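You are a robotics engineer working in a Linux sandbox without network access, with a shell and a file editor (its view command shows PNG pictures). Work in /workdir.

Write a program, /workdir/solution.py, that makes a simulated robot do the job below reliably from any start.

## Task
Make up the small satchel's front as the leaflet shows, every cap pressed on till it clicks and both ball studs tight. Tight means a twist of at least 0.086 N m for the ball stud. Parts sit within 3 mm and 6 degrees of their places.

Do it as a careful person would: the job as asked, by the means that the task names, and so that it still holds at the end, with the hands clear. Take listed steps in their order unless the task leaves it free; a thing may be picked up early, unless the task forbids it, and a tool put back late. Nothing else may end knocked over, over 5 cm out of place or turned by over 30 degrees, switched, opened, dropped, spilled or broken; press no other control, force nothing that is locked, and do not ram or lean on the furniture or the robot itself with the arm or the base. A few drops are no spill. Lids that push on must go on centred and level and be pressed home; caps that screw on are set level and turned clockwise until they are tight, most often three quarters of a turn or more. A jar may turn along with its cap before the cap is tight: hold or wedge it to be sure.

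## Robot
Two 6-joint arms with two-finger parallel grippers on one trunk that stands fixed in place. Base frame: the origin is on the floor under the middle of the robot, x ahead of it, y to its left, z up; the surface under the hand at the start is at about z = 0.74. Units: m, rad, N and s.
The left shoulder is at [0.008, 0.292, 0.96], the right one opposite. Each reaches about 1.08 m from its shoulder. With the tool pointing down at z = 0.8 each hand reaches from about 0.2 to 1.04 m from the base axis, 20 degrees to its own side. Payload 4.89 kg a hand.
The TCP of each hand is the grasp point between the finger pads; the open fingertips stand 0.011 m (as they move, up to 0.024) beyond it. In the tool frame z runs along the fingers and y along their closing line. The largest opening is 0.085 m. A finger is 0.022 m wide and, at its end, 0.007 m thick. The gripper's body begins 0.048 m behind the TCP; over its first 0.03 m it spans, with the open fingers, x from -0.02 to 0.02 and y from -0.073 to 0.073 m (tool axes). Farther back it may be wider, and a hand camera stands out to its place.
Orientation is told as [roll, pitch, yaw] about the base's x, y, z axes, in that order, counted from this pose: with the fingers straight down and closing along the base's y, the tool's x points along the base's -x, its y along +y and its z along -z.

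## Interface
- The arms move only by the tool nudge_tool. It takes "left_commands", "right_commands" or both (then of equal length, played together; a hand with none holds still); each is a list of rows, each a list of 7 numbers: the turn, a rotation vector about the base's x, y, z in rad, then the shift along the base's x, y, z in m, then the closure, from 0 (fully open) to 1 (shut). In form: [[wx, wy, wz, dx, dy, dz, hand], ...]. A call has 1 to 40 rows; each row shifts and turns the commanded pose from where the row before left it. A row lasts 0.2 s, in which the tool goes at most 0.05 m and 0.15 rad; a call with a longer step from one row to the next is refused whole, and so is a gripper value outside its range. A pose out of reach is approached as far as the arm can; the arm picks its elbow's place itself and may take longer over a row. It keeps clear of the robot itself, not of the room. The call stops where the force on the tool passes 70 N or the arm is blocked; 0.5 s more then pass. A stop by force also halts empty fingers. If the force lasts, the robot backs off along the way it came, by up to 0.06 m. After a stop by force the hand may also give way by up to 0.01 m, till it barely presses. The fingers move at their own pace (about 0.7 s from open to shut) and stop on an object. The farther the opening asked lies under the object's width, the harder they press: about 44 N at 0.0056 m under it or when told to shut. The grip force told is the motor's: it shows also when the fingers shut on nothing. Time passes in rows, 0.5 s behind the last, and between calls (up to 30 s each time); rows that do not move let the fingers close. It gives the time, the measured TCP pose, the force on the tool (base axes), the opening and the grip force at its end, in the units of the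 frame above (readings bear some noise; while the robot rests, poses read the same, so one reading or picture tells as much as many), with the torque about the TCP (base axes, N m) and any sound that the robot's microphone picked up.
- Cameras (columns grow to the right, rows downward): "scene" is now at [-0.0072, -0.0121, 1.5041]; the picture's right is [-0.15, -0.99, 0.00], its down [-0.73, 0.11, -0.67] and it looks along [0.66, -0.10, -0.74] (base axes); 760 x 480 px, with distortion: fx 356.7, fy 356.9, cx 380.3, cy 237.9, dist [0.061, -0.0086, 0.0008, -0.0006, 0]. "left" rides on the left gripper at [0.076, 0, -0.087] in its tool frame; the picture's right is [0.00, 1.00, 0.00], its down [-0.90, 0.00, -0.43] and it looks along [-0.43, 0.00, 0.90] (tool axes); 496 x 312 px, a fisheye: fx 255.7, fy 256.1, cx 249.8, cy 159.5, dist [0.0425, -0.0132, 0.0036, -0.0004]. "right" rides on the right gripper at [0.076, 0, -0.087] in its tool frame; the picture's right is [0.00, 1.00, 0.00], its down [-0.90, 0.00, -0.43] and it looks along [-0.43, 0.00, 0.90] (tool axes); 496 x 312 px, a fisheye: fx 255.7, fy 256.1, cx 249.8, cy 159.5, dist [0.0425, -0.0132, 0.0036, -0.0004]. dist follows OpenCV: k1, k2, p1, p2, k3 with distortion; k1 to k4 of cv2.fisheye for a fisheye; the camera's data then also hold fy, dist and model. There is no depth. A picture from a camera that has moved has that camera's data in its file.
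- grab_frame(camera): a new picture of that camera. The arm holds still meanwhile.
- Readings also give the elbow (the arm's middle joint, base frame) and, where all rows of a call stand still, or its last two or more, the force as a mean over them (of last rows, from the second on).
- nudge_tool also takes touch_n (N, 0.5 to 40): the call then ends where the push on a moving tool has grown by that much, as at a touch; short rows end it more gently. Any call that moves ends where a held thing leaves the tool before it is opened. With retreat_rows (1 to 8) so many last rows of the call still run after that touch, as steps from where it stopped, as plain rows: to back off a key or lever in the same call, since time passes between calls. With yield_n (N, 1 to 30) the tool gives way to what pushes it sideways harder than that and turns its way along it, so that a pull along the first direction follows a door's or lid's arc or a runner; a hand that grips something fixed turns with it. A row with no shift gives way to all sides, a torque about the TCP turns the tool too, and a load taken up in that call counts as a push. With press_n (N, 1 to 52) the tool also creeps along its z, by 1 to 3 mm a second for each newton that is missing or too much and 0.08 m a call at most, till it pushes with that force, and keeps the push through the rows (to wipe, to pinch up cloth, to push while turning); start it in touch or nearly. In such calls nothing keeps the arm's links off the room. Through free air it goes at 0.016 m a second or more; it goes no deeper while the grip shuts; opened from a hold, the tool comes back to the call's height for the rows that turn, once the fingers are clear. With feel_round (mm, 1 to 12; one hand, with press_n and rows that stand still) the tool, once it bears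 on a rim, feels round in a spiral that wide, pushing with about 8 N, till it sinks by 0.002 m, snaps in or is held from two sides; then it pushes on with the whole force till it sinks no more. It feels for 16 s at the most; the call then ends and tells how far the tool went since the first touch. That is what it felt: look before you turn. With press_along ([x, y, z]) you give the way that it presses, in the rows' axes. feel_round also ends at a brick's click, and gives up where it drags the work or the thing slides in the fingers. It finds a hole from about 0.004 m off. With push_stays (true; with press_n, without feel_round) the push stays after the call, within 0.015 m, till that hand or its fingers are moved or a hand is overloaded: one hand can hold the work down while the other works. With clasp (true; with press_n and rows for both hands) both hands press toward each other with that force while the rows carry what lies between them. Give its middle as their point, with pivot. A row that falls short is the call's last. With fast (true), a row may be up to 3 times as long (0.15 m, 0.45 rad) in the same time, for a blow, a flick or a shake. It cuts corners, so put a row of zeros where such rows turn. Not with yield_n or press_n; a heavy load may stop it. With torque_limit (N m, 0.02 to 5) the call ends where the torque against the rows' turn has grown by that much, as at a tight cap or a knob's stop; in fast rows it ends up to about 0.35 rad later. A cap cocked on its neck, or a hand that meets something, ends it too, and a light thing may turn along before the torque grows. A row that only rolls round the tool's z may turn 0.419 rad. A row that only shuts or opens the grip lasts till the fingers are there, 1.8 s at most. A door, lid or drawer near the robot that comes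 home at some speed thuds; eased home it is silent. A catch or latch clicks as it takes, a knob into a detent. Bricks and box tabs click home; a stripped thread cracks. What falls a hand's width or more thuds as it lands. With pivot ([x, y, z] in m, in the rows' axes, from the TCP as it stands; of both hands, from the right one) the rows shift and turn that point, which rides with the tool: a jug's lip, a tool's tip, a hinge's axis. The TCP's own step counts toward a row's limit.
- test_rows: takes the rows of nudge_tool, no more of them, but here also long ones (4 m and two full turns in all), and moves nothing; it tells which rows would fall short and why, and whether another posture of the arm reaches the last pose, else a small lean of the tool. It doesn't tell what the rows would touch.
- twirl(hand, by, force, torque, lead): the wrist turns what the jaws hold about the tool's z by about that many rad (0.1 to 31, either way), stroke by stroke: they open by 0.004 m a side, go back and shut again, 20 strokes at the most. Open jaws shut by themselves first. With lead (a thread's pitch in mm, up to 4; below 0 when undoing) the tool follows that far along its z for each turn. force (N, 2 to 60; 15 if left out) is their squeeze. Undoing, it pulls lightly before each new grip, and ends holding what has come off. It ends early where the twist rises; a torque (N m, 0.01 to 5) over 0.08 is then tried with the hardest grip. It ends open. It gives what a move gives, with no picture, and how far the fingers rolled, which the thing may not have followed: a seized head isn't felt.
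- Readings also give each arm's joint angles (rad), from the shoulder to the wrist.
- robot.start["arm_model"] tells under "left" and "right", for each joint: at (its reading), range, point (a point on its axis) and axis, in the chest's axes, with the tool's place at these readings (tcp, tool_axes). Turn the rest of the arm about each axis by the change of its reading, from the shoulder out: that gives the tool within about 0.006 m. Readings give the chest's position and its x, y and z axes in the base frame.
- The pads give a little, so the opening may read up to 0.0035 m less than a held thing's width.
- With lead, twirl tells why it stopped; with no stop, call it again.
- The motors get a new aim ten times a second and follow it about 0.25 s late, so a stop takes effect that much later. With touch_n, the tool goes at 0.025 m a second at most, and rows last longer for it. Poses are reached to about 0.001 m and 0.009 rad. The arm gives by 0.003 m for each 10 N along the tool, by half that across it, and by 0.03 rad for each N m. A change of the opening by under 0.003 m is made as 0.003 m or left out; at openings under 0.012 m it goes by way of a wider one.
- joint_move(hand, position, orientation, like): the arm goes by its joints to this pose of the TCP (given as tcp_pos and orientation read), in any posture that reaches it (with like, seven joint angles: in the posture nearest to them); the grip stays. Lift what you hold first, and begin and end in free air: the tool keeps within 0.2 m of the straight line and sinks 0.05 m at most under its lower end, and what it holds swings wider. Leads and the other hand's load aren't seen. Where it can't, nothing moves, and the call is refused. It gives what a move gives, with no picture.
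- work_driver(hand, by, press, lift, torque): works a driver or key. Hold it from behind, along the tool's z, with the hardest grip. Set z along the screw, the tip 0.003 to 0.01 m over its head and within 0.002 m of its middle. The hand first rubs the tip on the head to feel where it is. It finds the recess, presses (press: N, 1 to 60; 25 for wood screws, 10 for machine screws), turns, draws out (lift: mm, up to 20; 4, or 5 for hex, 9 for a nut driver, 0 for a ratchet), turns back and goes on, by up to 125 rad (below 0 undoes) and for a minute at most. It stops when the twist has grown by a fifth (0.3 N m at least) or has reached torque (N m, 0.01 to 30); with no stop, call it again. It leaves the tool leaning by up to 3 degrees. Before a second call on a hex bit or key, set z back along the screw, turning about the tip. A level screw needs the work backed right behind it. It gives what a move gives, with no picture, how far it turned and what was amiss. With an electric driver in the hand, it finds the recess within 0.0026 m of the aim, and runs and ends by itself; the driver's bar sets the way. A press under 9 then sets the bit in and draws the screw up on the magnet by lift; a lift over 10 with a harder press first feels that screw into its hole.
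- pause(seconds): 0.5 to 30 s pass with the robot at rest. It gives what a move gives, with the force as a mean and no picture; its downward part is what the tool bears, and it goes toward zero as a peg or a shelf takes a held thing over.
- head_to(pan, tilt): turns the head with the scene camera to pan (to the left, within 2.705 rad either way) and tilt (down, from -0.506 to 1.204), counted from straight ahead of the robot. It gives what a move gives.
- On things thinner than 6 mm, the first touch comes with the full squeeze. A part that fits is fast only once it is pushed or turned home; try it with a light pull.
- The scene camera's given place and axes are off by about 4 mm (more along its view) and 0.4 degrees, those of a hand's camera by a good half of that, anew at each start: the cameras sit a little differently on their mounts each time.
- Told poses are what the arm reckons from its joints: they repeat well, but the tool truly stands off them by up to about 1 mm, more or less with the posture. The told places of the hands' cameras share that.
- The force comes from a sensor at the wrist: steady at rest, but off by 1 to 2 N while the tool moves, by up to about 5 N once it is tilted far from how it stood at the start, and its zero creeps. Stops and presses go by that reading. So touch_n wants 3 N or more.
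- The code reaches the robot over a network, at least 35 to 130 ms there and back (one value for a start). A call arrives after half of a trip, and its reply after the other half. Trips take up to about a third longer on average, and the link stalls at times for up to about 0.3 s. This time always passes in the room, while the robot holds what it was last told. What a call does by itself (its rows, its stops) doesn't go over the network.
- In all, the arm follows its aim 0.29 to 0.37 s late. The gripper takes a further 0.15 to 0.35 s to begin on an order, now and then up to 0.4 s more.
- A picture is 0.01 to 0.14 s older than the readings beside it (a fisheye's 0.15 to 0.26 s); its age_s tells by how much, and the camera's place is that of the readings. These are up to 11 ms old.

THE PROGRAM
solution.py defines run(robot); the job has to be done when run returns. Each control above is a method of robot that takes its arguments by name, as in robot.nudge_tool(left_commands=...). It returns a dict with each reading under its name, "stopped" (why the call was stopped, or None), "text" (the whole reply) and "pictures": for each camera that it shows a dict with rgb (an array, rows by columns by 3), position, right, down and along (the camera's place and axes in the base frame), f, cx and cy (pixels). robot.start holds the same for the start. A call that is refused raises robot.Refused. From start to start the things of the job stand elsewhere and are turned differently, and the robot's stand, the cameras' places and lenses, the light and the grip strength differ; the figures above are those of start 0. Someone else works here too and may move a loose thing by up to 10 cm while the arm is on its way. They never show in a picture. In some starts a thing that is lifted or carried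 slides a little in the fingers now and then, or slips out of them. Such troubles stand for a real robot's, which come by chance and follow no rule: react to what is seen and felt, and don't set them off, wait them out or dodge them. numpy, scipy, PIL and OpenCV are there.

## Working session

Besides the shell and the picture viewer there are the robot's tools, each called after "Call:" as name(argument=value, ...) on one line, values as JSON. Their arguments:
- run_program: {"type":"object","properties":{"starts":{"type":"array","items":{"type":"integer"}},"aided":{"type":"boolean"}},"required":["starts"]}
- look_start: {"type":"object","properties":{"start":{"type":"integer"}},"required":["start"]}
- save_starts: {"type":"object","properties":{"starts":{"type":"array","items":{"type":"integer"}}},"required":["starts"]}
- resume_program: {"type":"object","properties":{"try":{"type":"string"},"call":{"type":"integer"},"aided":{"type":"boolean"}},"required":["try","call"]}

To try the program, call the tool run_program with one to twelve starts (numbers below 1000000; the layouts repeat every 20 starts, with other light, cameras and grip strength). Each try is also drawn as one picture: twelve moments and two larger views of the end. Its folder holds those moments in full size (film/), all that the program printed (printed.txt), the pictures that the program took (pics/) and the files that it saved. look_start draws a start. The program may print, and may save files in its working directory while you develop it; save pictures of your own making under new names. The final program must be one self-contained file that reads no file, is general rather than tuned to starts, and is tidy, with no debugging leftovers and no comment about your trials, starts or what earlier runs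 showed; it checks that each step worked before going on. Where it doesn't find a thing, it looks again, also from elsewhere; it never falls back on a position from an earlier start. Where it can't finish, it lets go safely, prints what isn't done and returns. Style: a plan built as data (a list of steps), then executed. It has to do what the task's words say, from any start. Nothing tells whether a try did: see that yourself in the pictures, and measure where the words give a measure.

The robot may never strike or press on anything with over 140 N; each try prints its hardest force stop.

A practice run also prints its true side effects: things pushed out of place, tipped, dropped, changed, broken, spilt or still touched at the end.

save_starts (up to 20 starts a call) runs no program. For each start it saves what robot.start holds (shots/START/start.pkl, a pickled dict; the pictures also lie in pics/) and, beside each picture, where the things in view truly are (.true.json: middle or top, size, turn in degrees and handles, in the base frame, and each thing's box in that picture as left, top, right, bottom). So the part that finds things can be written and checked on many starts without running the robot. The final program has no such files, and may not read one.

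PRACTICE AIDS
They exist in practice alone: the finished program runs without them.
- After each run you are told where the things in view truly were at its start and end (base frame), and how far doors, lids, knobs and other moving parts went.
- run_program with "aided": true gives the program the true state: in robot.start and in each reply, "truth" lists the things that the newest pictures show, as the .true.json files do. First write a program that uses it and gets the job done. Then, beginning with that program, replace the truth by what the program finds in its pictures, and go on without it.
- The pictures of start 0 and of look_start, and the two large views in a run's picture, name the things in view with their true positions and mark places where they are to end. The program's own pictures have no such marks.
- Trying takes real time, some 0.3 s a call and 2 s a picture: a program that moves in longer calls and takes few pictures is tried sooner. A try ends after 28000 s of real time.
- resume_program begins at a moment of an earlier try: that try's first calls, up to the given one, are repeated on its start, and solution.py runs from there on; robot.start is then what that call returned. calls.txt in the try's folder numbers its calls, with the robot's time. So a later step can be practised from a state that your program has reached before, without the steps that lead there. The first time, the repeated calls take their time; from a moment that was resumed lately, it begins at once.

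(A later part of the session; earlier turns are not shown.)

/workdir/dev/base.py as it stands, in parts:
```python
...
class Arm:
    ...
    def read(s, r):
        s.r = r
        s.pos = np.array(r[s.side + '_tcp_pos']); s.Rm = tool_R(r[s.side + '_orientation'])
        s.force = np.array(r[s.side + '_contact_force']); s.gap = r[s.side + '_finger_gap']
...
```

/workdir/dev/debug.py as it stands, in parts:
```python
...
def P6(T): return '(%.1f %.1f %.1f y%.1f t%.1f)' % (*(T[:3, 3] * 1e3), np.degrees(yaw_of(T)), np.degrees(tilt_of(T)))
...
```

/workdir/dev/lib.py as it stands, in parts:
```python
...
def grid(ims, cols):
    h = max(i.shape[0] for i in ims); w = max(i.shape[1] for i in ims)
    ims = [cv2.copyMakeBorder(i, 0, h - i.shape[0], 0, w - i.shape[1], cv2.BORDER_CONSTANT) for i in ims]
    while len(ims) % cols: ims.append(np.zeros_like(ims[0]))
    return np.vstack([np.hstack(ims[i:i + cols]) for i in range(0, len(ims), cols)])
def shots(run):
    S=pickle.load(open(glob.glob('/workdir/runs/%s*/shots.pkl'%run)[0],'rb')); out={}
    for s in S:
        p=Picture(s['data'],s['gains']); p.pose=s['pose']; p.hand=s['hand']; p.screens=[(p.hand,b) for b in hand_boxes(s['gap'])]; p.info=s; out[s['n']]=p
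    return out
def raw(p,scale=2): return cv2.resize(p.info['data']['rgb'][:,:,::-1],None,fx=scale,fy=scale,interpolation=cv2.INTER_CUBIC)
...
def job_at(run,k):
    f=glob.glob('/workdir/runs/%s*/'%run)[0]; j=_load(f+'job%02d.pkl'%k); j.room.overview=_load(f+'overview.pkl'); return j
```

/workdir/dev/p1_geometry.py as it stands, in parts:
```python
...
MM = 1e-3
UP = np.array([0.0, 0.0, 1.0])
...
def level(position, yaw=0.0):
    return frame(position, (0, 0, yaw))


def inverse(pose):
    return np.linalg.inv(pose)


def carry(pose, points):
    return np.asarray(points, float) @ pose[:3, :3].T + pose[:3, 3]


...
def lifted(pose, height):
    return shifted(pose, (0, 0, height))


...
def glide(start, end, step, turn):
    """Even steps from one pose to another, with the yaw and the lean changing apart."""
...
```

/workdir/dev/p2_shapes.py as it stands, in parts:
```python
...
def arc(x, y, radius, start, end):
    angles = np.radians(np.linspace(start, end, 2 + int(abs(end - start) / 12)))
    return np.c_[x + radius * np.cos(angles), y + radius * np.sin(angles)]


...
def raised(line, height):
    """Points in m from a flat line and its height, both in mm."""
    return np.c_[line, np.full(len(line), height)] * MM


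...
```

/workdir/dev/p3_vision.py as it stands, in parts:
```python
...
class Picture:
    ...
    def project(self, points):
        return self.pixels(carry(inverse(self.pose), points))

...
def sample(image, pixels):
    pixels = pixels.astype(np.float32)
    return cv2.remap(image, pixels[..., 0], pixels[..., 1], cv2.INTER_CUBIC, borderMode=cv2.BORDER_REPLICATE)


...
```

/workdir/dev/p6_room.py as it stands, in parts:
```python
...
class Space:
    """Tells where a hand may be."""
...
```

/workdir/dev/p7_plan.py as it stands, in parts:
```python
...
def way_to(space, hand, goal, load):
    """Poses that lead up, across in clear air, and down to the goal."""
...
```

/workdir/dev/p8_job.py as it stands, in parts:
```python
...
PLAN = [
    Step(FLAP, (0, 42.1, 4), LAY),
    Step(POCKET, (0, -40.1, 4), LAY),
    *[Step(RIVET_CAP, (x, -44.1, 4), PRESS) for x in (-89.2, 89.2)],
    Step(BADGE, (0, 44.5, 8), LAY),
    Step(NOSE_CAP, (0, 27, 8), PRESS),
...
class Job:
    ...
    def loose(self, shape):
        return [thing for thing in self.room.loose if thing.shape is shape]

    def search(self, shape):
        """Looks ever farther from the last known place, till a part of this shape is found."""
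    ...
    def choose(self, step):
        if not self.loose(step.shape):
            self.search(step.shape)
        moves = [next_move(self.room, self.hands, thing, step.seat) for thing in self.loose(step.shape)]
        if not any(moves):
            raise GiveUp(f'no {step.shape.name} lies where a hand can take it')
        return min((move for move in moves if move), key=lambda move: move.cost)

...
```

View /workdir/pics/a.png

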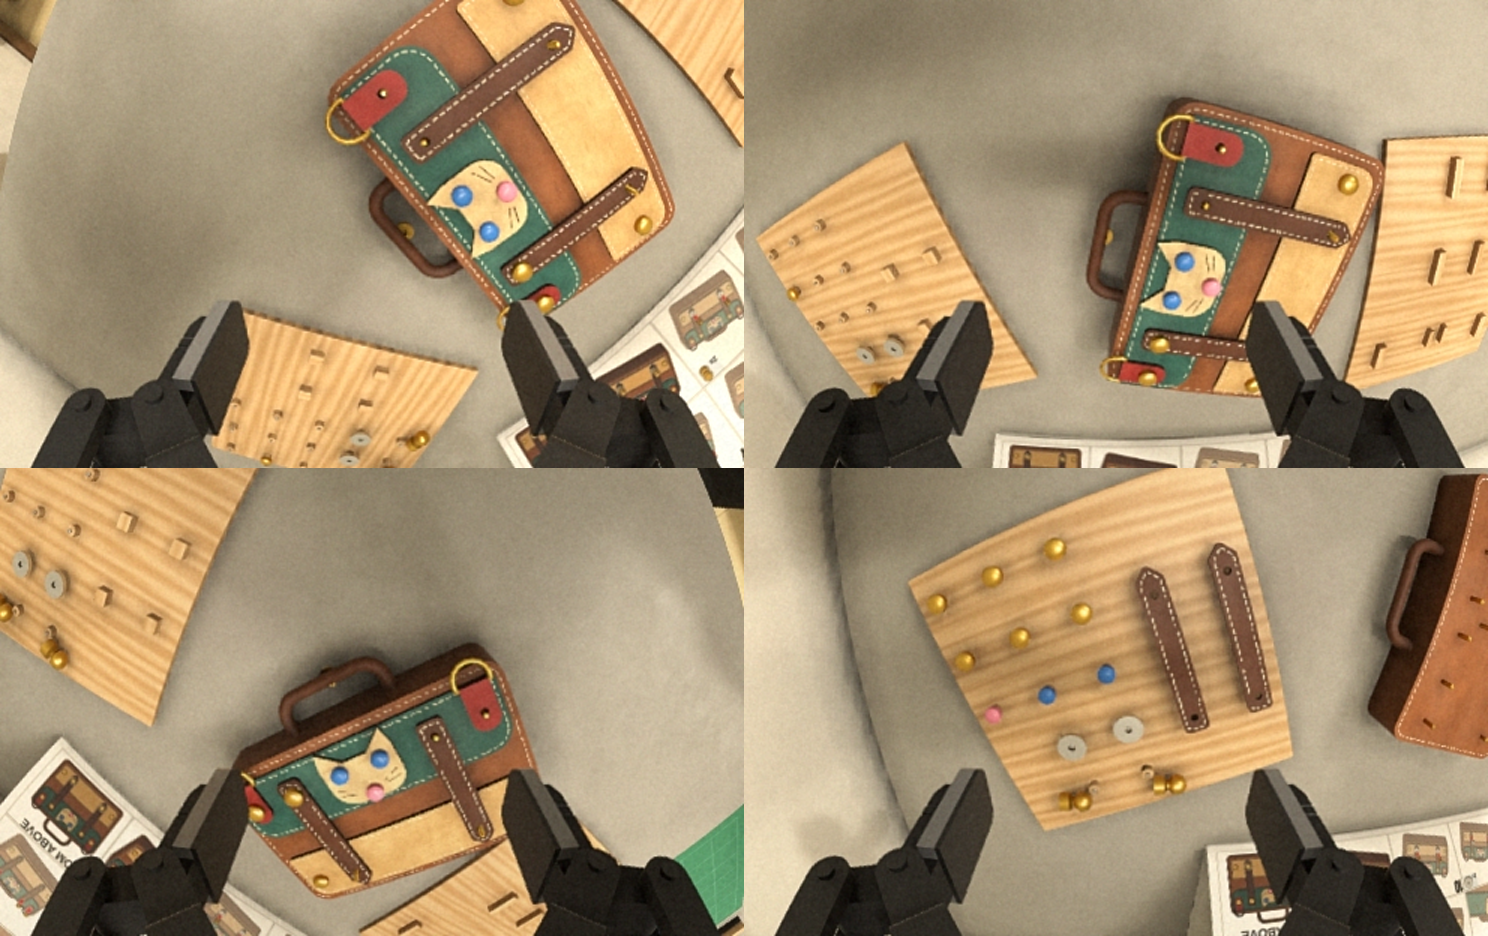

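```bash
cd /workdir; f() { cut -c1-170 | grep -v 'd \[ *-\?0\. *-\?0\. *-\?0\. *-\?0\. *-\?0\. *-\?0\.\]' | sed 's/; the commanded.*//'; }; grep -B8 -A6 'nudge_tool.*held thing' runs/019_start43/log.txt | f;  grep -B6 -A14 'nudge_tool.*held thing' runs/019_start42/log.txt | f; grep -B5 -A12 '!! pick Trouble the ring' runs/019_start40/log.txt | f; grep -h 'heard' runs/019*/log.txt | grep -v "'heard: snap'" | f
```

```text
[ 199  346.4 p45]  ====== 8 lay the closing strap at (-54.1, -2) mm cpu 77
[ 199  346.4 p45]  =choose Move right closing strap(618.6 -252.6 761.0 y-114.7 t0.0) s0.43 c1.2 hand(620.4 -253.5 781.6 y-24.7 t0.0) -> (660.0 16.0 810.6 y2.8 t0.0) final
[ 199  346.4 p45]  pick Move right closing strap(618.6 -252.6 761.0 y-114.7 t0.0) s0.43 c1.2 hand(620.4 -253.5 781.6 y-24.7 t0.0) -> (660.0 16.0 810.6 y2.8 t0.0) final
[ 203  350.6 p47]   judged in pick closing strap(618.7 -252.9 761.0 y-114.8 t0.0) s0.54 col 0.81 d [ 0.12 -0.28  0.04 -0.   -0.   -2.16]
[ 205  353.9 p47]   =feel -0.5 xy [ 0.41 -0.07] F[-0.4 -0.1  0.3] ()
[ 206  355.6 p47]   =set_gap asked 14.5 gap 18.9 grip 23 F[-0.4 -0.2  0.4]
[ 207  357.0 p47]  put_on lay the closing strap at (-54.1, -2) mm (-54.1 -2.0 8.0 y0.0 t0.0)
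[ 209  359.9 p47]      > nudge_tool [] stopped in row 5 (right hand): the held thing left the tool
[ 209  359.9 p47]  !! put_on Trouble the right arm was stopped in row 5 (right hand): the held thing left the tool
[ 209  359.9 p47]  recover
[ 216  368.3 p50]   =note_parts 

[ 216  368.3 p50]  =choose Move right closing strap(598.0 -297.2 761.0 y-114.7 t0.0) s0.47 c1.7 hand(599.8 -298.0 780.4 y-24.7 t0.0) -> (660.0 16.0 809.4 y2.8 t0.0) final
[ 216  368.3 p50]  pick Move right closing strap(598.0 -297.2 761.0 y-114.7 t0.0) s0.47 c1.7 hand(599.8 -298.0 780.4 y-24.7 t0.0) -> (660.0 16.0 809.4 y2.8 t0.0) final
[  45  127.6 p17]  pick Move right pocket panel(577.3 180.9 761.0 y-78.6 t0.0) s0.65 c0.3 hand(577.3 180.9 776.6 y-78.6 t0.0) -> (667.6 -125.8 801.6 y-0.4 t0.0) final
[  49  133.5 p19]   judged in pick pocket panel(578.5 181.6 761.3 y-78.7 t0.0) s0.69 col 1.00 d [ 1.15  0.77  0.28 -0.   -0.   -2.46]
[  51  137.0 p19]   =feel 0.2 xy [0.51 0.18] F[0.4 0.  0. ] ()
[  52  138.6 p19]   =set_gap asked 49.7 gap 54.0 grip 17 F[ 0.1 -0.4  0.5]
[  53  140.2 p19]  put_on lay the pocket panel at (0, -40.1) mm (-0.0 -40.1 4.0 y0.0 t0.0)
[  55  144.6 p19]      > nudge_tool [] stopped in row 10 (right hand): the held thing left the tool
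[  55  144.6 p19]  !! put_on Trouble the right arm was stopped in row 10 (right hand): the held thing left the tool
[  55  144.6 p19]  recover
[  62  153.6 p22]   =note_parts 
          closing strap(630.1 -240.5 761.0 y-89.5 t0.0) s0.64
          pocket panel(646.1 -41.9 798.7 y-20.9 t0.0) s0.62
[  62  153.6 p22]  =choose Move right pocket panel(646.1 -41.9 798.7 y-20.9 t0.0) s0.62 c0.1 hand(646.1 -41.9 814.3 y-20.9 t0.0) -> (667.6 -125.8 801.6 y-0.4 t0.0) final
[  62  153.6 p22]  pick Move right pocket panel(646.1 -41.9 798.7 y-20.9 t0.0) s0.62 c0.1 hand(646.1 -41.9 814.3 y-20.9 t0.0) -> (667.6 -125.8 801.6 y-0.4 t0.0) final
[  66  174.5 p24]   judged in pick pocket panel(645.8 -41.9 799.3 y-21.0 t0.0) s0.87 col 0.99 d [-0.27  0.04  0.56  0.   -0.   -1.  ]
[  68  178.2 p24]   =feel 0.5 xy [ 0.26 -0.12] F[0.3 0.  0.2] ()
[  69  180.0 p24]   =set_gap asked 49.7 gap 54.0 grip 17 F[ 0.1 -0.2  0.1]
[  70  181.6 p24]  put_on lay the pocket panel at (0, -40.1) mm (-0.0 -40.1 4.0 y0.0 t0.0)
[  74  185.7 p25]    judged in check_load pocket panel(668.2 -125.9 806.2 y-0.2 t0.2) s0.83 col 1.00 d [ 0.12 -0.12  0.04 -0.63 -1.83 -0.79]
[  74  185.7 p25]   =check_load gap 54.0 grip 17 load (-0.1 -0.1 -16.2 y0.3 t0.4)
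[ 265  440.9 p62]   =set_gap asked 26.0 gap 25.8 grip 0 F[ 1.1  0.2 -0.4]
[ 266  442.4 p62]  =choose Move right ring tab(498.5 -49.5 744.0 y-90.0 t0.0) s0.50 c3.2 hand(504.0 -49.5 764.6 y-0.0 t0.0) -> (754.7 -226.2 810.6 y2.6 t0.0) final
[ 266  442.4 p62]  pick Move right ring tab(498.5 -49.5 744.0 y-90.0 t0.0) s0.50 c3.2 hand(504.0 -49.5 764.6 y-0.0 t0.0) -> (754.7 -226.2 810.6 y2.6 t0.0) final
[ 272  452.1 p64]   judged in pick ring tab(499.0 -50.6 744.0 y-90.1 t0.0) s0.13 col 0.34 d [ 0.55 -1.06  0.01 -0.   -0.   -1.69]
[ 272  452.1 p64]  !! pick Trouble the ring tab is not where it was
[ 272  452.1 p64]  recover
[ 279  460.9 p67]   =note_parts 
          ring tab(501.2 45.0 744.0 y-65.6 t0.0) s0.44
[ 279  460.9 p67]  =choose Move right ring tab(501.2 45.0 744.0 y-65.6 t0.0) s0.44 c4.3 hand(506.2 47.2 764.6 y24.4 t0.0) -> (754.7 -226.2 810.6 y2.6 t0.0) final
[ 279  460.9 p67]  pick Move right ring tab(501.2 45.0 744.0 y-65.6 t0.0) s0.44 c4.3 hand(506.2 47.2 764.6 y24.4 t0.0) -> (754.7 -226.2 810.6 y2.6 t0.0) final
[ 283  470.0 p69]   judged in pick ring tab(501.4 45.2 744.4 y-65.4 t0.0) s0.72 col 0.97 d [ 0.17  0.24  0.39  0.   -0.    3.56]
[ 285  473.4 p69]   =feel -0.7 xy [-0.16  0.62] F[ 0.6 -0.2  0.5] ()
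[ 286  474.9 p69]   =set_gap asked 15.5 gap 20.1 grip 21 F[ 0.2 -0.4  0.1]
[ 287  476.4 p69]  put_on lay the ring tab at (89.2, 48.1) mm (89.2 48.1 8.0 y0.0 t0.0)
[ 291  482.1 p70]    judged in check_load ring tab(748.8 -226.3 810.7 y-87.4 t0.3) s0.53 col 0.84 d [-0.09  0.66  0.07  0.39  0.12 -3.58]
[ 291  482.1 p70]   =check_load gap 20.1 grip 20 load (-5.6 -0.0 -19.9 y-89.8 t0.1)
[ 483 1289.5 p100]       > nudge_tool ['heard: thud, thud'] stopped in row 12 (right hand): the held thing left the tool
```

```bash
cd /workdir; python3 - <<'EOF'
exec(open('/workdir/dev/lib.py').read())
P=shots('019_start43'); print(P6(P[49].hand))
ims=[raw(P[n],1.5) for n in (48,49,50)]
p=P[49]; u,v=p.project(np.array([0.631,-0.175,0.744])); ims.append(cv2.resize(cv2.getRectSubPix(p.info['data']['rgb'][:,:,::-1].copy(),(186,117),(u,v)),None,fx=4,fy=4,interpolation=cv2.INTER_CUBIC))
cv2.imwrite('pics/a.png',grid(ims,2))
EOF
```

```text
(633.8 -99.6 917.6 y-0.1 t0.1)
```

View /workdir/pics/a.png

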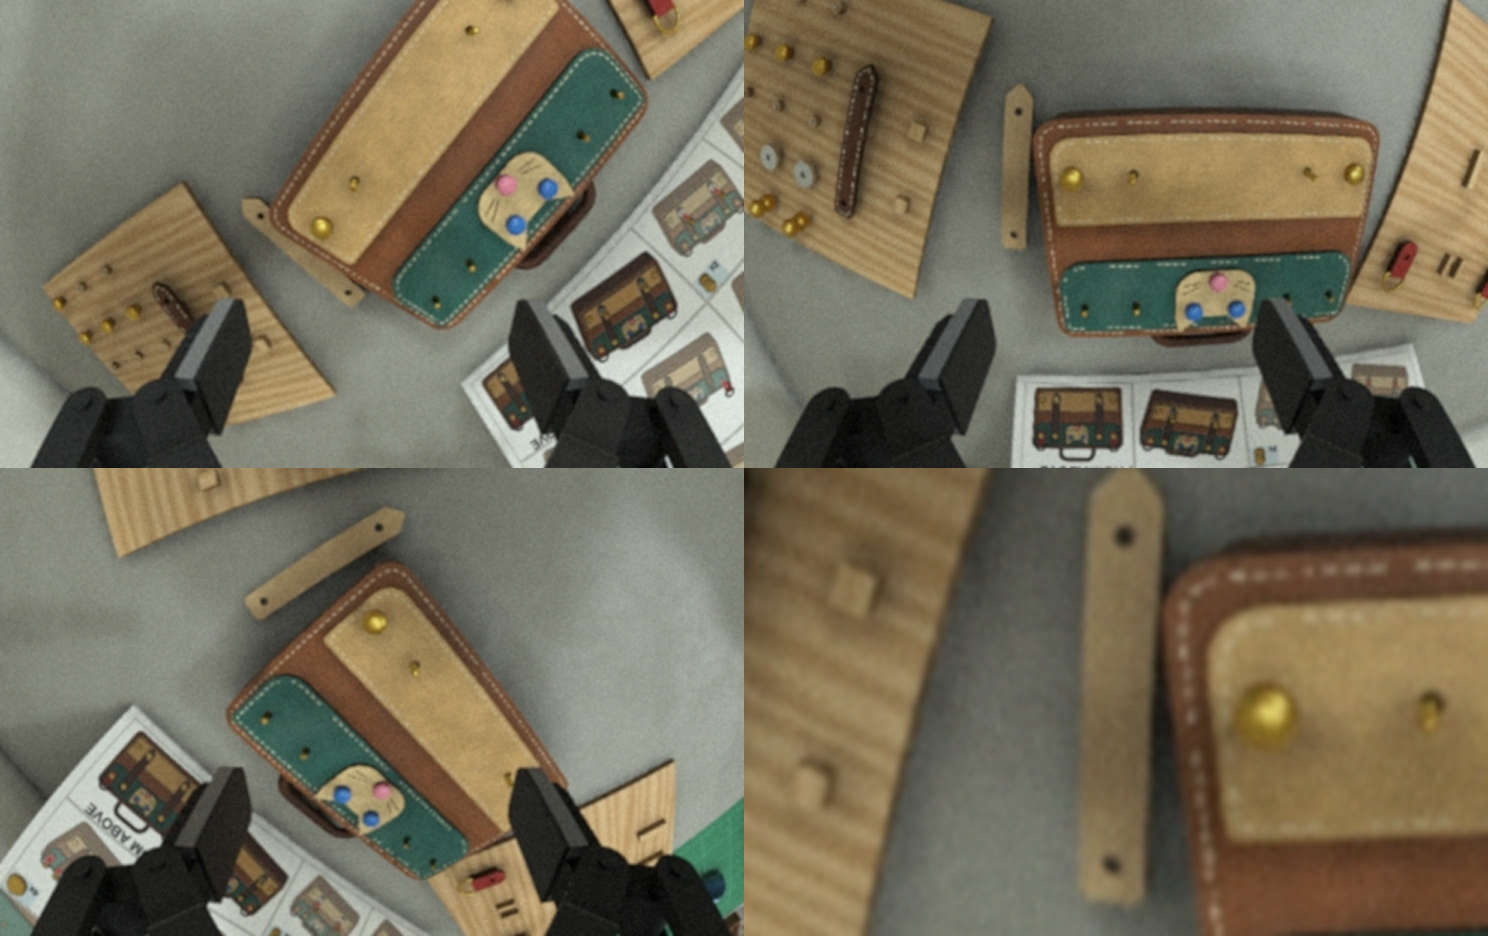

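```bash
cd /workdir; sed -n '205,212p' runs/019_start43/calls.txt | cut -c1-600; echo; sed -n '312,317p' runs/019_start41/calls.txt | cut -c1-600;  echo; sed -n '53,57p' runs/019_start42/calls.txt | cut -c1-400; ls runs/019_start43
```

```text
205 353.9 s nudge_tool
206 355.6 s nudge_tool
207 357.0 s nudge_tool
208 358.6 s nudge_tool
209 359.9 s nudge_tool
210 361.2 s nudge_tool
211 363.5 s nudge_tool
212 363.6 s grab_frame

312 573.1 s nudge_tool
313 574.8 s nudge_tool
314 576.6 s nudge_tool
315 579.1 s nudge_tool
316 580.5 s nudge_tool
317 583.1 s nudge_tool

53 140.2 s nudge_tool
54 141.9 s nudge_tool
55 144.6 s nudge_tool
56 146.0 s nudge_tool
57 148.4 s nudge_tool
calls.txt
film
film.png
job00.pkl
job01.pkl
job02.pkl
job03.pkl
job04.pkl
job05.pkl
job06.pkl
job07.pkl
job08.pkl
job09.pkl
log.txt
overview.pkl
pics
printed.txt
shots.pkl
solution.py
```

```bash
cd /workdir; python3 - <<'EOF'
exec(open('/workdir/dev/lib.py').read())
for run,k in (('019_start43',8),('019_start41',14),('019_start42',1)):
    j=job_at(run,k); m=j.choose(PLAN[k]); h=m.hand; j.room.loose.remove(m.thing)
    h.pose=lifted(m.thing.pose@m.grasp.pose,0.014); h.gap=m.grasp.width; h.closure=0.9
    L=inverse(m.grasp.pose); load=carry(L,np.vstack(m.thing.shape.blocks)[::3])
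    W=way_to(Space(j.room),h,lifted(m.goal,0.02)@m.grasp.pose,load)
    print([P6(w@L) for w in W],len(glide(W[0],W[1],0.04,0.14)))
EOF
```

```text
['(618.6 -252.6 819.4 y-114.7 t0.0)', '(658.0 15.9 819.4 y-87.2 t0.0)', '(658.0 15.9 810.0 y-87.2 t0.0)'] 7
['(647.9 -426.0 814.1 y0.0 t0.0)', '(601.5 -67.9 814.1 y48.5 t0.0)', '(601.5 -67.9 810.0 y48.5 t0.0)'] 10
['(577.3 180.9 824.4 y-78.6 t0.0)', '(667.6 -125.8 824.4 y-0.4 t0.0)', '(667.6 -125.8 806.0 y-0.4 t0.0)'] 10
```

```bash
cd /workdir; f() { cut -c1-170 | grep -v 'd \[ *-\?0\. *-\?0\. *-\?0\. *-\?0\. *-\?0\. *-\?0\.\]' | sed 's/; the commanded.*//'; }; sed -n '/====== 19/,$p' runs/019_start40/log.txt | f | grep -v ' pick Move\|recover\|note_parts\|!!' | head -40; sed -n '/====== 19/,$p' runs/019_start42/log.txt | f; python3 - <<'EOF'
exec(open('/workdir/dev/lib.py').read())
P=shots('019_start40'); ns=[n for n in P if P[n].info['call']>470][:5]; print(ns)
ims=[]
for n in ns:
    p=P[n]; u,v=p.project(np.array([0.731,-0.424,0.756])); ims.append(cv2.resize(cv2.getRectSubPix(p.info['data']['rgb'][:,:,::-1].copy(),(120,100),(u,v)),None,fx=4,fy=4,interpolation=cv2.INTER_CUBIC))
P=shots('019_start42')
for n in (11,12,13,88,89,90,91):
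    p=P[n]; u,v=p.project(np.array([0.781,-0.397,0.748])); ims.append(cv2.resize(cv2.getRectSubPix(p.info['data']['rgb'][:,:,::-1].copy(),(120,100),(u,v)),None,fx=4,fy=4,interpolation=cv2.INTER_CUBIC))
cv2.imwrite('pics/a.png',grid(ims,4))
EOF
```

```text
[ 472  902.8 p102]  ====== 19 screw the ball stud at (54.1, -44.1) mm cpu 102
[ 472  902.8 p102]  =choose Move right ball stud(721.0 -438.3 755.9 y44.9 t90.0) s0.42 c16.8 hand(738.9 -420.5 774.6 y-135.1 t38.0) -> (514.2 -49.5 765.2 y-0.0 t52.0) STA
          ball stud(720.8 -438.4 755.9 y45.5 t90.0) s0.49
[ 478  911.0 p105]  =choose Move right ball stud(720.8 -438.4 755.9 y45.5 t90.0) s0.49 c16.8 hand(738.5 -420.4 774.6 y-134.5 t38.0) -> (514.2 -49.5 765.2 y0.0 t52.0) STAG
[ 482  918.4 p107]   judged in pick ball stud(720.3 -439.0 756.0 y44.9 t90.0) s0.62 col 1.00 d [-0.49 -0.62  0.07  0.   -0.   -9.45]
[ 484  921.5 p107]   =feel 5.1 xy [ 0.23 -0.33] F[-0.7 -1.5  0.4] ()
[ 485  922.8 p107]   =feel 4.3 xy [ 0.23 -0.73] F[-0.9 -1.   0.4] (6,)
          ball stud(721.0 -438.3 755.9 y46.2 t90.0) s0.49
[ 492  932.5 p110]  =choose Move right ball stud(721.0 -438.3 755.9 y46.2 t90.0) s0.49 c16.8 hand(738.5 -420.1 774.6 y-133.8 t38.0) -> (514.2 -49.5 765.2 y0.0 t52.0) STAG
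          ball stud(721.1 -437.7 755.9 y45.5 t90.0) s0.48
[ 498  943.0 p113]  =choose Move right ball stud(721.1 -437.7 755.9 y45.5 t90.0) s0.48 c16.8 hand(738.8 -419.8 774.6 y-134.5 t38.0) -> (514.2 -49.5 765.2 y-0.0 t52.0) STA
[ 502  950.9 p115]   judged in pick ball stud(720.5 -438.6 755.7 y46.7 t90.0) s0.55 col 1.00 d [-0.57 -0.81 -0.21  0.   -0.   21.94]
[ 504  953.9 p115]   =feel 6.1 xy [-0.25  0.14] F[-1.8 -1.6  0.2] ()
[ 505  955.2 p115]   =feel 5.6 xy [-0.35 -0.26] F[-1.1 -2.1  0.6] (6,)
          ball stud(721.0 -438.2 755.9 y46.7 t90.0) s0.46
[ 512  964.8 p118]  =choose Move right ball stud(721.0 -438.2 755.9 y46.7 t90.0) s0.46 c16.8 hand(738.3 -419.9 774.6 y-133.3 t38.0) -> (514.2 -49.5 765.2 y0.0 t52.0) STAG
          ball stud(720.9 -437.7 755.9 y45.5 t90.0) s0.48
[ 518  977.1 p121]  =choose Move right ball stud(720.9 -437.7 755.9 y45.5 t90.0) s0.48 c16.8 hand(738.6 -419.7 774.6 y-134.5 t38.0) -> (514.2 -49.5 765.2 y-0.0 t52.0) STA
[ 522  984.4 p123]   judged in pick ball stud(720.5 -438.2 755.6 y46.2 t90.0) s0.56 col 1.00 d [-0.42 -0.58 -0.27  0.   -0.   12.29]
[ 524  987.6 p123]   =feel 5.3 xy [ 0.09 -0.57] F[-1.5 -1.4  0.5] ()
[ 525  988.8 p123]   =feel 5.1 xy [ 0.29 -0.57] F[-0.8 -1.   0.1] (6,)
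          ball stud(721.3 -437.1 755.9 y46.2 t90.0) s0.45
[ 532  998.5 p126]  =choose Move right ball stud(721.3 -437.1 755.9 y46.2 t90.0) s0.45 c16.8 hand(738.7 -418.9 774.6 y-133.8 t38.0) -> (514.2 -49.5 765.2 y0.0 t52.0) STAG
          ball stud(721.4 -436.5 755.9 y45.6 t90.0) s0.48
[ 538 1008.9 p129]  =choose Move right ball stud(721.4 -436.5 755.9 y45.6 t90.0) s0.48 c16.8 hand(739.1 -418.5 774.6 y-134.4 t38.0) -> (514.2 -49.5 765.2 y0.0 t52.0) STAG
[ 542 1016.3 p131]   judged in pick ball stud(720.9 -437.4 756.0 y45.9 t90.0) s0.57 col 1.00 d [-0.49 -0.93  0.08  0.   -0.    4.5 ]
[ 544 1019.5 p131]   =feel 5.3 xy [ 0.33 -0.23] F[-0.7 -1.1  1.1] ()
[ 545 1020.8 p131]   =feel 4.4 xy [-0.07  0.07] F[-1.3 -0.8  0.1] (6,)
          ball stud(721.5 -435.0 755.9 y46.6 t90.0) s0.47
[ 552 1030.5 p134]  =choose Move right ball stud(721.5 -435.0 755.9 y46.6 t90.0) s0.47 c16.8 hand(738.8 -416.7 774.6 y-133.4 t38.0) -> (514.2 -49.5 765.2 y0.0 t52.0) STAG
          ball stud(721.5 -434.9 755.9 y46.4 t90.0) s0.50
[ 558 1041.4 p137]  =choose Move right ball stud(721.5 -434.9 755.9 y46.4 t90.0) s0.50 c16.8 hand(738.9 -416.7 774.6 y-133.6 t38.0) -> (514.2 -49.5 765.2 y0.0 t52.0) STAG
[ 562 1048.9 p139]   judged in pick ball stud(720.7 -435.6 755.3 y46.4 t90.0) s0.64 col 1.00 d [-0.87 -0.71 -0.54  0.   -0.   -0.23]
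[ 564 1052.2 p139]   =feel 5.2 xy [-0.    0.17] F[-1.3 -2.   0.5] ()
[ 565 1053.4 p139]   =feel 4.8 xy [-0.   -0.33] F[-0.2 -1.1  0.2] (6,)
          ball stud(721.1 -435.0 755.9 y47.3 t90.0) s0.43
[ 572 1063.0 p142]  =choose Move right ball stud(721.1 -435.0 755.9 y47.3 t90.0) s0.43 c16.8 hand(738.2 -416.4 774.6 y-132.7 t38.0) -> (514.2 -49.5 765.2 y0.0 t52.0) STAG
          ball stud(721.9 -434.1 755.9 y46.4 t90.0) s0.43
[ 578 1073.8 p145]  =choose Move right ball stud(721.9 -434.1 755.9 y46.4 t90.0) s0.43 c16.8 hand(739.3 -415.9 774.6 y-133.6 t38.0) -> (514.2 -49.5 765.2 y-0.0 t52.0) STA
[ 582 1081.2 p147]   judged in pick ball stud(721.0 -435.2 755.9 y46.8 t90.0) s0.60 col 1.00 d [-0.93 -1.11 -0.03  0.   -0.    6.86]
[ 438  939.6 p97]  ====== 19 screw the ball stud at (54.1, -44.1) mm cpu 113
[ 438  939.6 p97]  !! choose GiveUp no ball stud lies where a hand can take it
[ 440  948.7 p97]  END cpu 118 real 2516
[102, 103, 104, 105, 106]
```

View /workdir/pics/a.png

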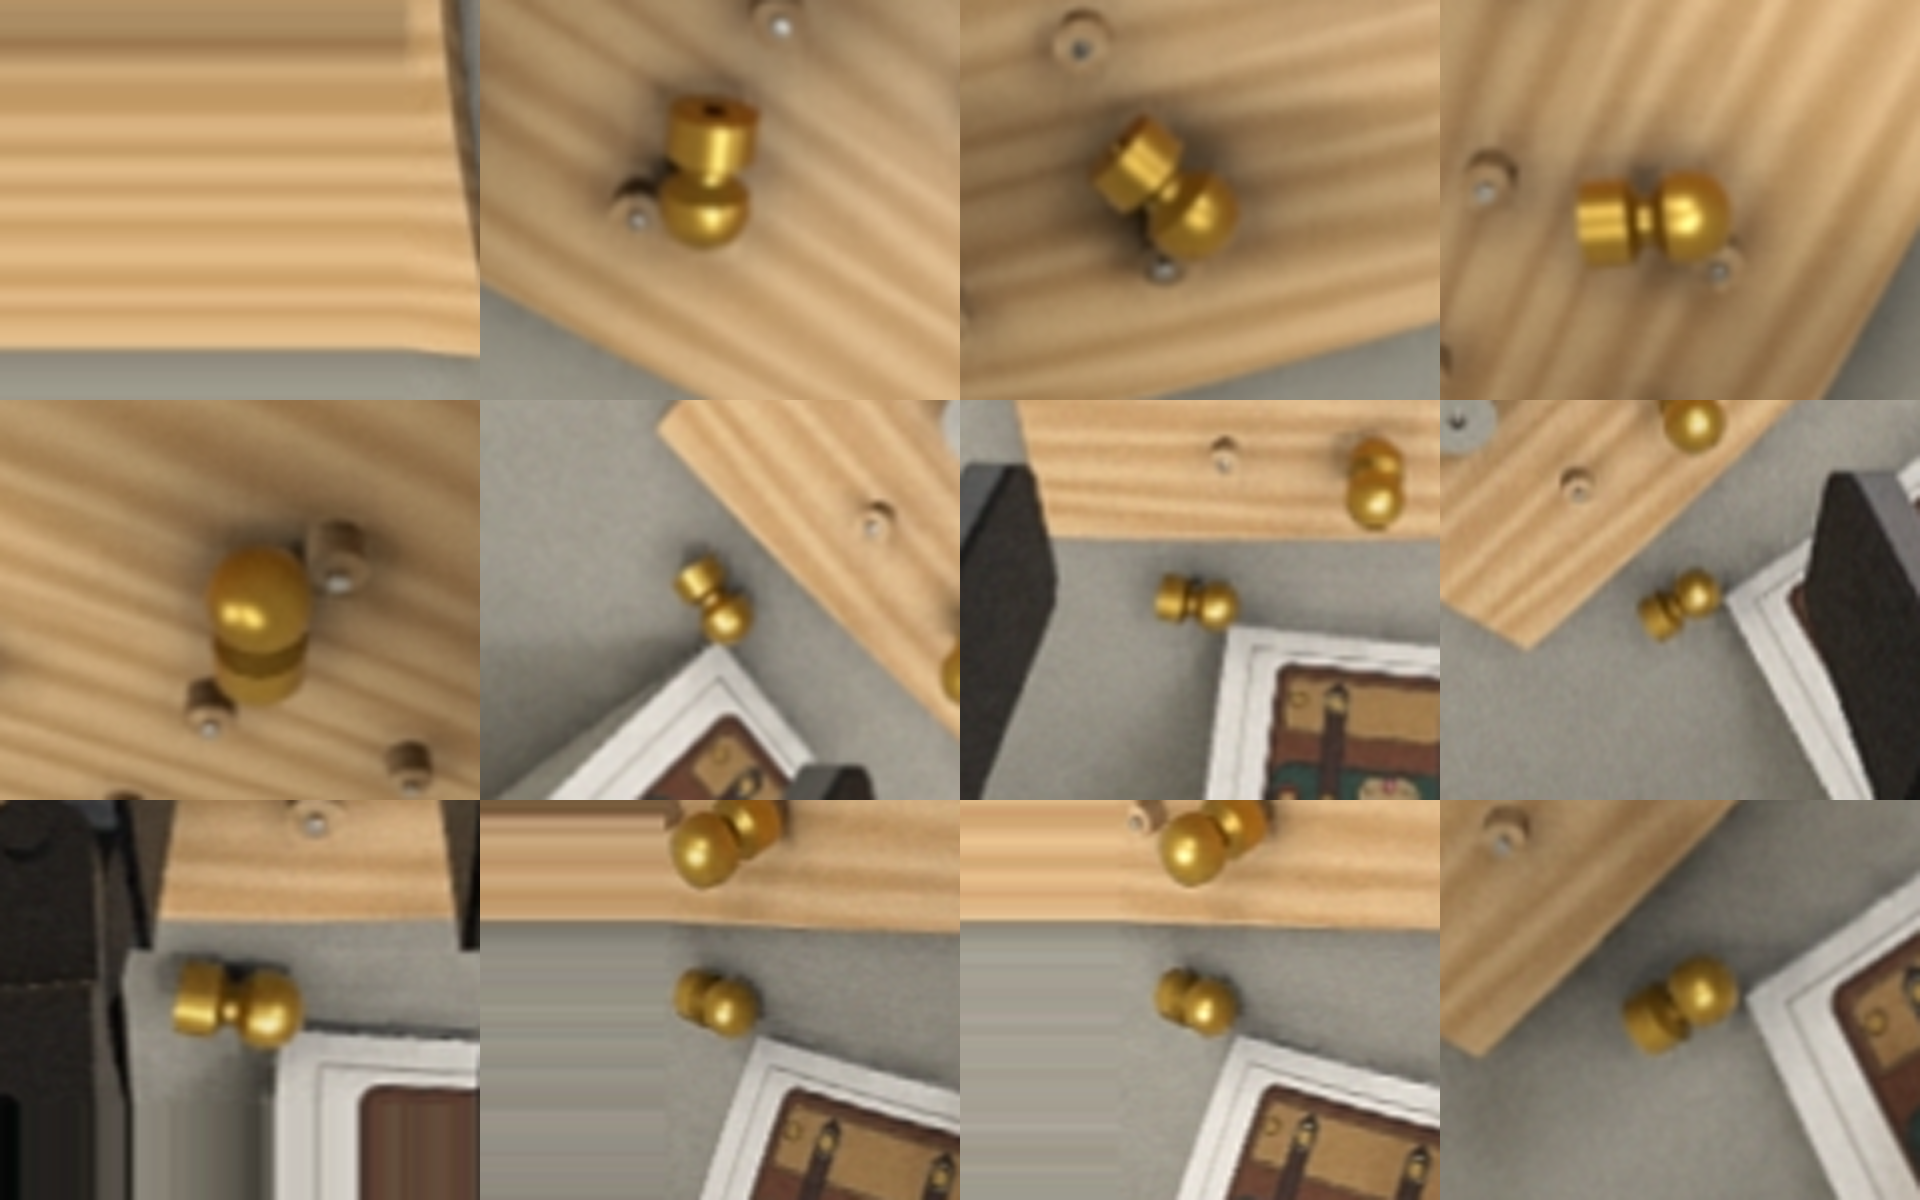

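```bash
cd /workdir
grep -h '=feel' runs/019*/log.txt | grep -c '(4,)'; grep -h '=feel.*(7,)' runs/019*/log.txt; grep -h -B8 '=feel.*(4,)' runs/019*/log.txt | grep 'put_on\|(4,)' | paste - - | sed 's/.*put_on \([a-z]*\) the \([a-z]*\).*=feel \([-0-9.]*\) xy \[\([^]]*\)\].*/\2 \3 \4/' | python3 -c "
import sys,numpy as np
from collections import defaultdict
D=defaultdict(list)
for l in sys.stdin:
    a=l.split()
    try: D[a[0]].append([float(x) for x in a[1:4]])
    except: pass
for k,v in D.items(): v=np.array(v); print(k,len(v),'h %.1f..%.1f'%(v[:,0].min(),v[:,0].max()),'xy max %.2f rms %.2f'%(np.hypot(v[:,1],v[:,2]).max(),np.sqrt((v[:,1:]**2).sum(1).mean())))
"; grep -c press_home runs/019*/log.txt
python3 - <<'EOF'
exec(open('/workdir/dev/lib.py').read())
P=shots('019_start43'); T=level((.631,-.175,.744),np.radians(-97))
for n in (48,49,50):
    p=P[n]; pts=carry(T,[(0,y,0) for y in np.linspace(-.03,.03,9)]); px=p.project(pts)[None]
    print(n,np.median(sample(p.tint,px)[0],0))
# darkness of upright cap centres
import re
for run in ('019_start40','019_start43','019_start45'):
    P=shots(run); out=[]
    for l in open(glob.glob('runs/%s*/log.txt'%run)[0]):
        m=re.search(r'p(\d+)\].*judged in (pick|confirm) (\w+) cap\(([-\d.]+) ([-\d.]+) ([-\d.]+)',l)
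        if m:
            p=P[int(m[1])]; c=np.array([float(m[i]) for i in (4,5,6)])*MM+UP*0.0068
            L=lambda r:sample(p.lab[...,0],p.project(c+raised(arc(0,0,r,0,360),0))[None])[0]
            out.append('%s%.2f'%(m[3][0],L(0.7).mean()/np.median(L(4))))
    print(run,' '.join(dict.fromkeys(out)))
EOF
```

```text
103
[ 125  241.5 p32]   =feel 9.3 xy [0.71 0.03] F[ 0.3 -0.5 -0.2] (7,)
[ 115  250.8 p32]   =feel 8.9 xy [-0.21  0.33] F[-0.8 -0.5 -0.3] (7,)
[ 121  258.5 p34]   =feel 2.9 xy [ 0.05 -0.33] F[-0.7 -0.7  0.8] (7,)
flap 5 h 2.0..2.4 xy max 0.70 rms 0.39
pocket 5 h 1.7..2.5 xy max 0.85 rms 0.61
rivet 25 h 0.7..3.5 xy max 0.67 rms 0.39
cat 5 h 2.2..9.8 xy max 0.77 rms 0.51
runs/019_start40/log.txt:0
runs/019_start41/log.txt:1
runs/019_start42/log.txt:1
runs/019_start43/log.txt:1
runs/019_start44/log.txt:2
runs/019_start45/log.txt:1
48 [ 0.17 -0.23  0.17 -0.23]
49 [ 0.18 -0.25  0.18 -0.25]
50 [ 0.17 -0.25  0.17 -0.25]
019_start40 r1.55 r1.01 r1.59 r0.99 n0.95 n0.94 e0.95 e0.96 e0.97 e1.07 r0.90 r0.93 r0.89 r0.98
019_start43 r0.94 r0.95 r0.92 r0.99 n1.00 n0.94 e0.89 e1.00 e0.98 e1.14
019_start45 r1.52 r0.92 r1.01 n1.00 n0.95 e0.99 e0.96 e0.90 r1.57 r0.89 r0.99 r0.98 r1.47 r1.02 r1.35 r1.16Traceback (most recent call last):
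  File "<string>", line 9, in <module>
    for k,v in D.items(): v=np.array(v); print(k,len(v),'h %.1f..%.1f'%(v[:,0].min(),v[:,0].max()),'xy max %.2f rms %.2f'%(np.hypot(v[:,1],v[:,2]).max(),np.sqrt((v[:,1:]**2).sum(1).mean())))
                                                                        ~^^^^^
IndexError: too many indices for array: array is 1-dimensional, but 2 were indexed
```

```bash
cd /workdir; ls; ls dev; wc -l dev/p*_*.py; cat dev/build.sh
```

```text
dev
old
pics
runs
shots
solution.py
start0
ba0.py
base.py
build.sh
cal1.py
cal2.py
cal3.py
cal4.py
debug.py
e1.py
e2.py
e3.py
e4.py
ed.py
lib.py
mountL.pkl
mountR.pkl
mounts.pkl
p1_geometry.py
p2_shapes.py
p3_vision.py
p4_find.py
p5_hand.py
p6_room.py
p7_plan.py
p8_job.py
room20.pkl
room21.pkl
room22.pkl
room23.pkl
room24.pkl
room25.pkl
room26.pkl
room27.pkl
room28.pkl
room29.pkl
room31.pkl
room33.pkl
room36.pkl
room37.pkl
room39.pkl
t1.py
t2.py
t3.py
t4.py
t5.py
t6.py
t7.py
v10.py
v11.py
v12.py
v13.py
v14.py
v15.py
v16.py
v17.py
v7.py
v8.py
v9.py
x1.py
x2.py
x2b.py
x3.py
x4.py
x5.py
x_common.py
   89 dev/p1_geometry.py
  223 dev/p2_shapes.py
  160 dev/p3_vision.py
  193 dev/p4_find.py
  118 dev/p5_hand.py
  153 dev/p6_room.py
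  137 dev/p7_plan.py
  385 dev/p8_job.py
 1458 total
#!/bin/bash
# build.sh [clean | FOLDER STEP]
cd /workdir
if [ "$1" = clean ]; then cat dev/p[0-9]_*.py > solution.py; else cat dev/p[0-9]_*.py dev/debug.py > solution.py; fi
if [ -n "$2" ]; then sed -i "s|^RESUME = None|RESUME = ('/workdir/runs/$1', $2)|" solution.py; fi
python3 -c "import ast;ast.parse(open('/workdir/solution.py').read())"
```

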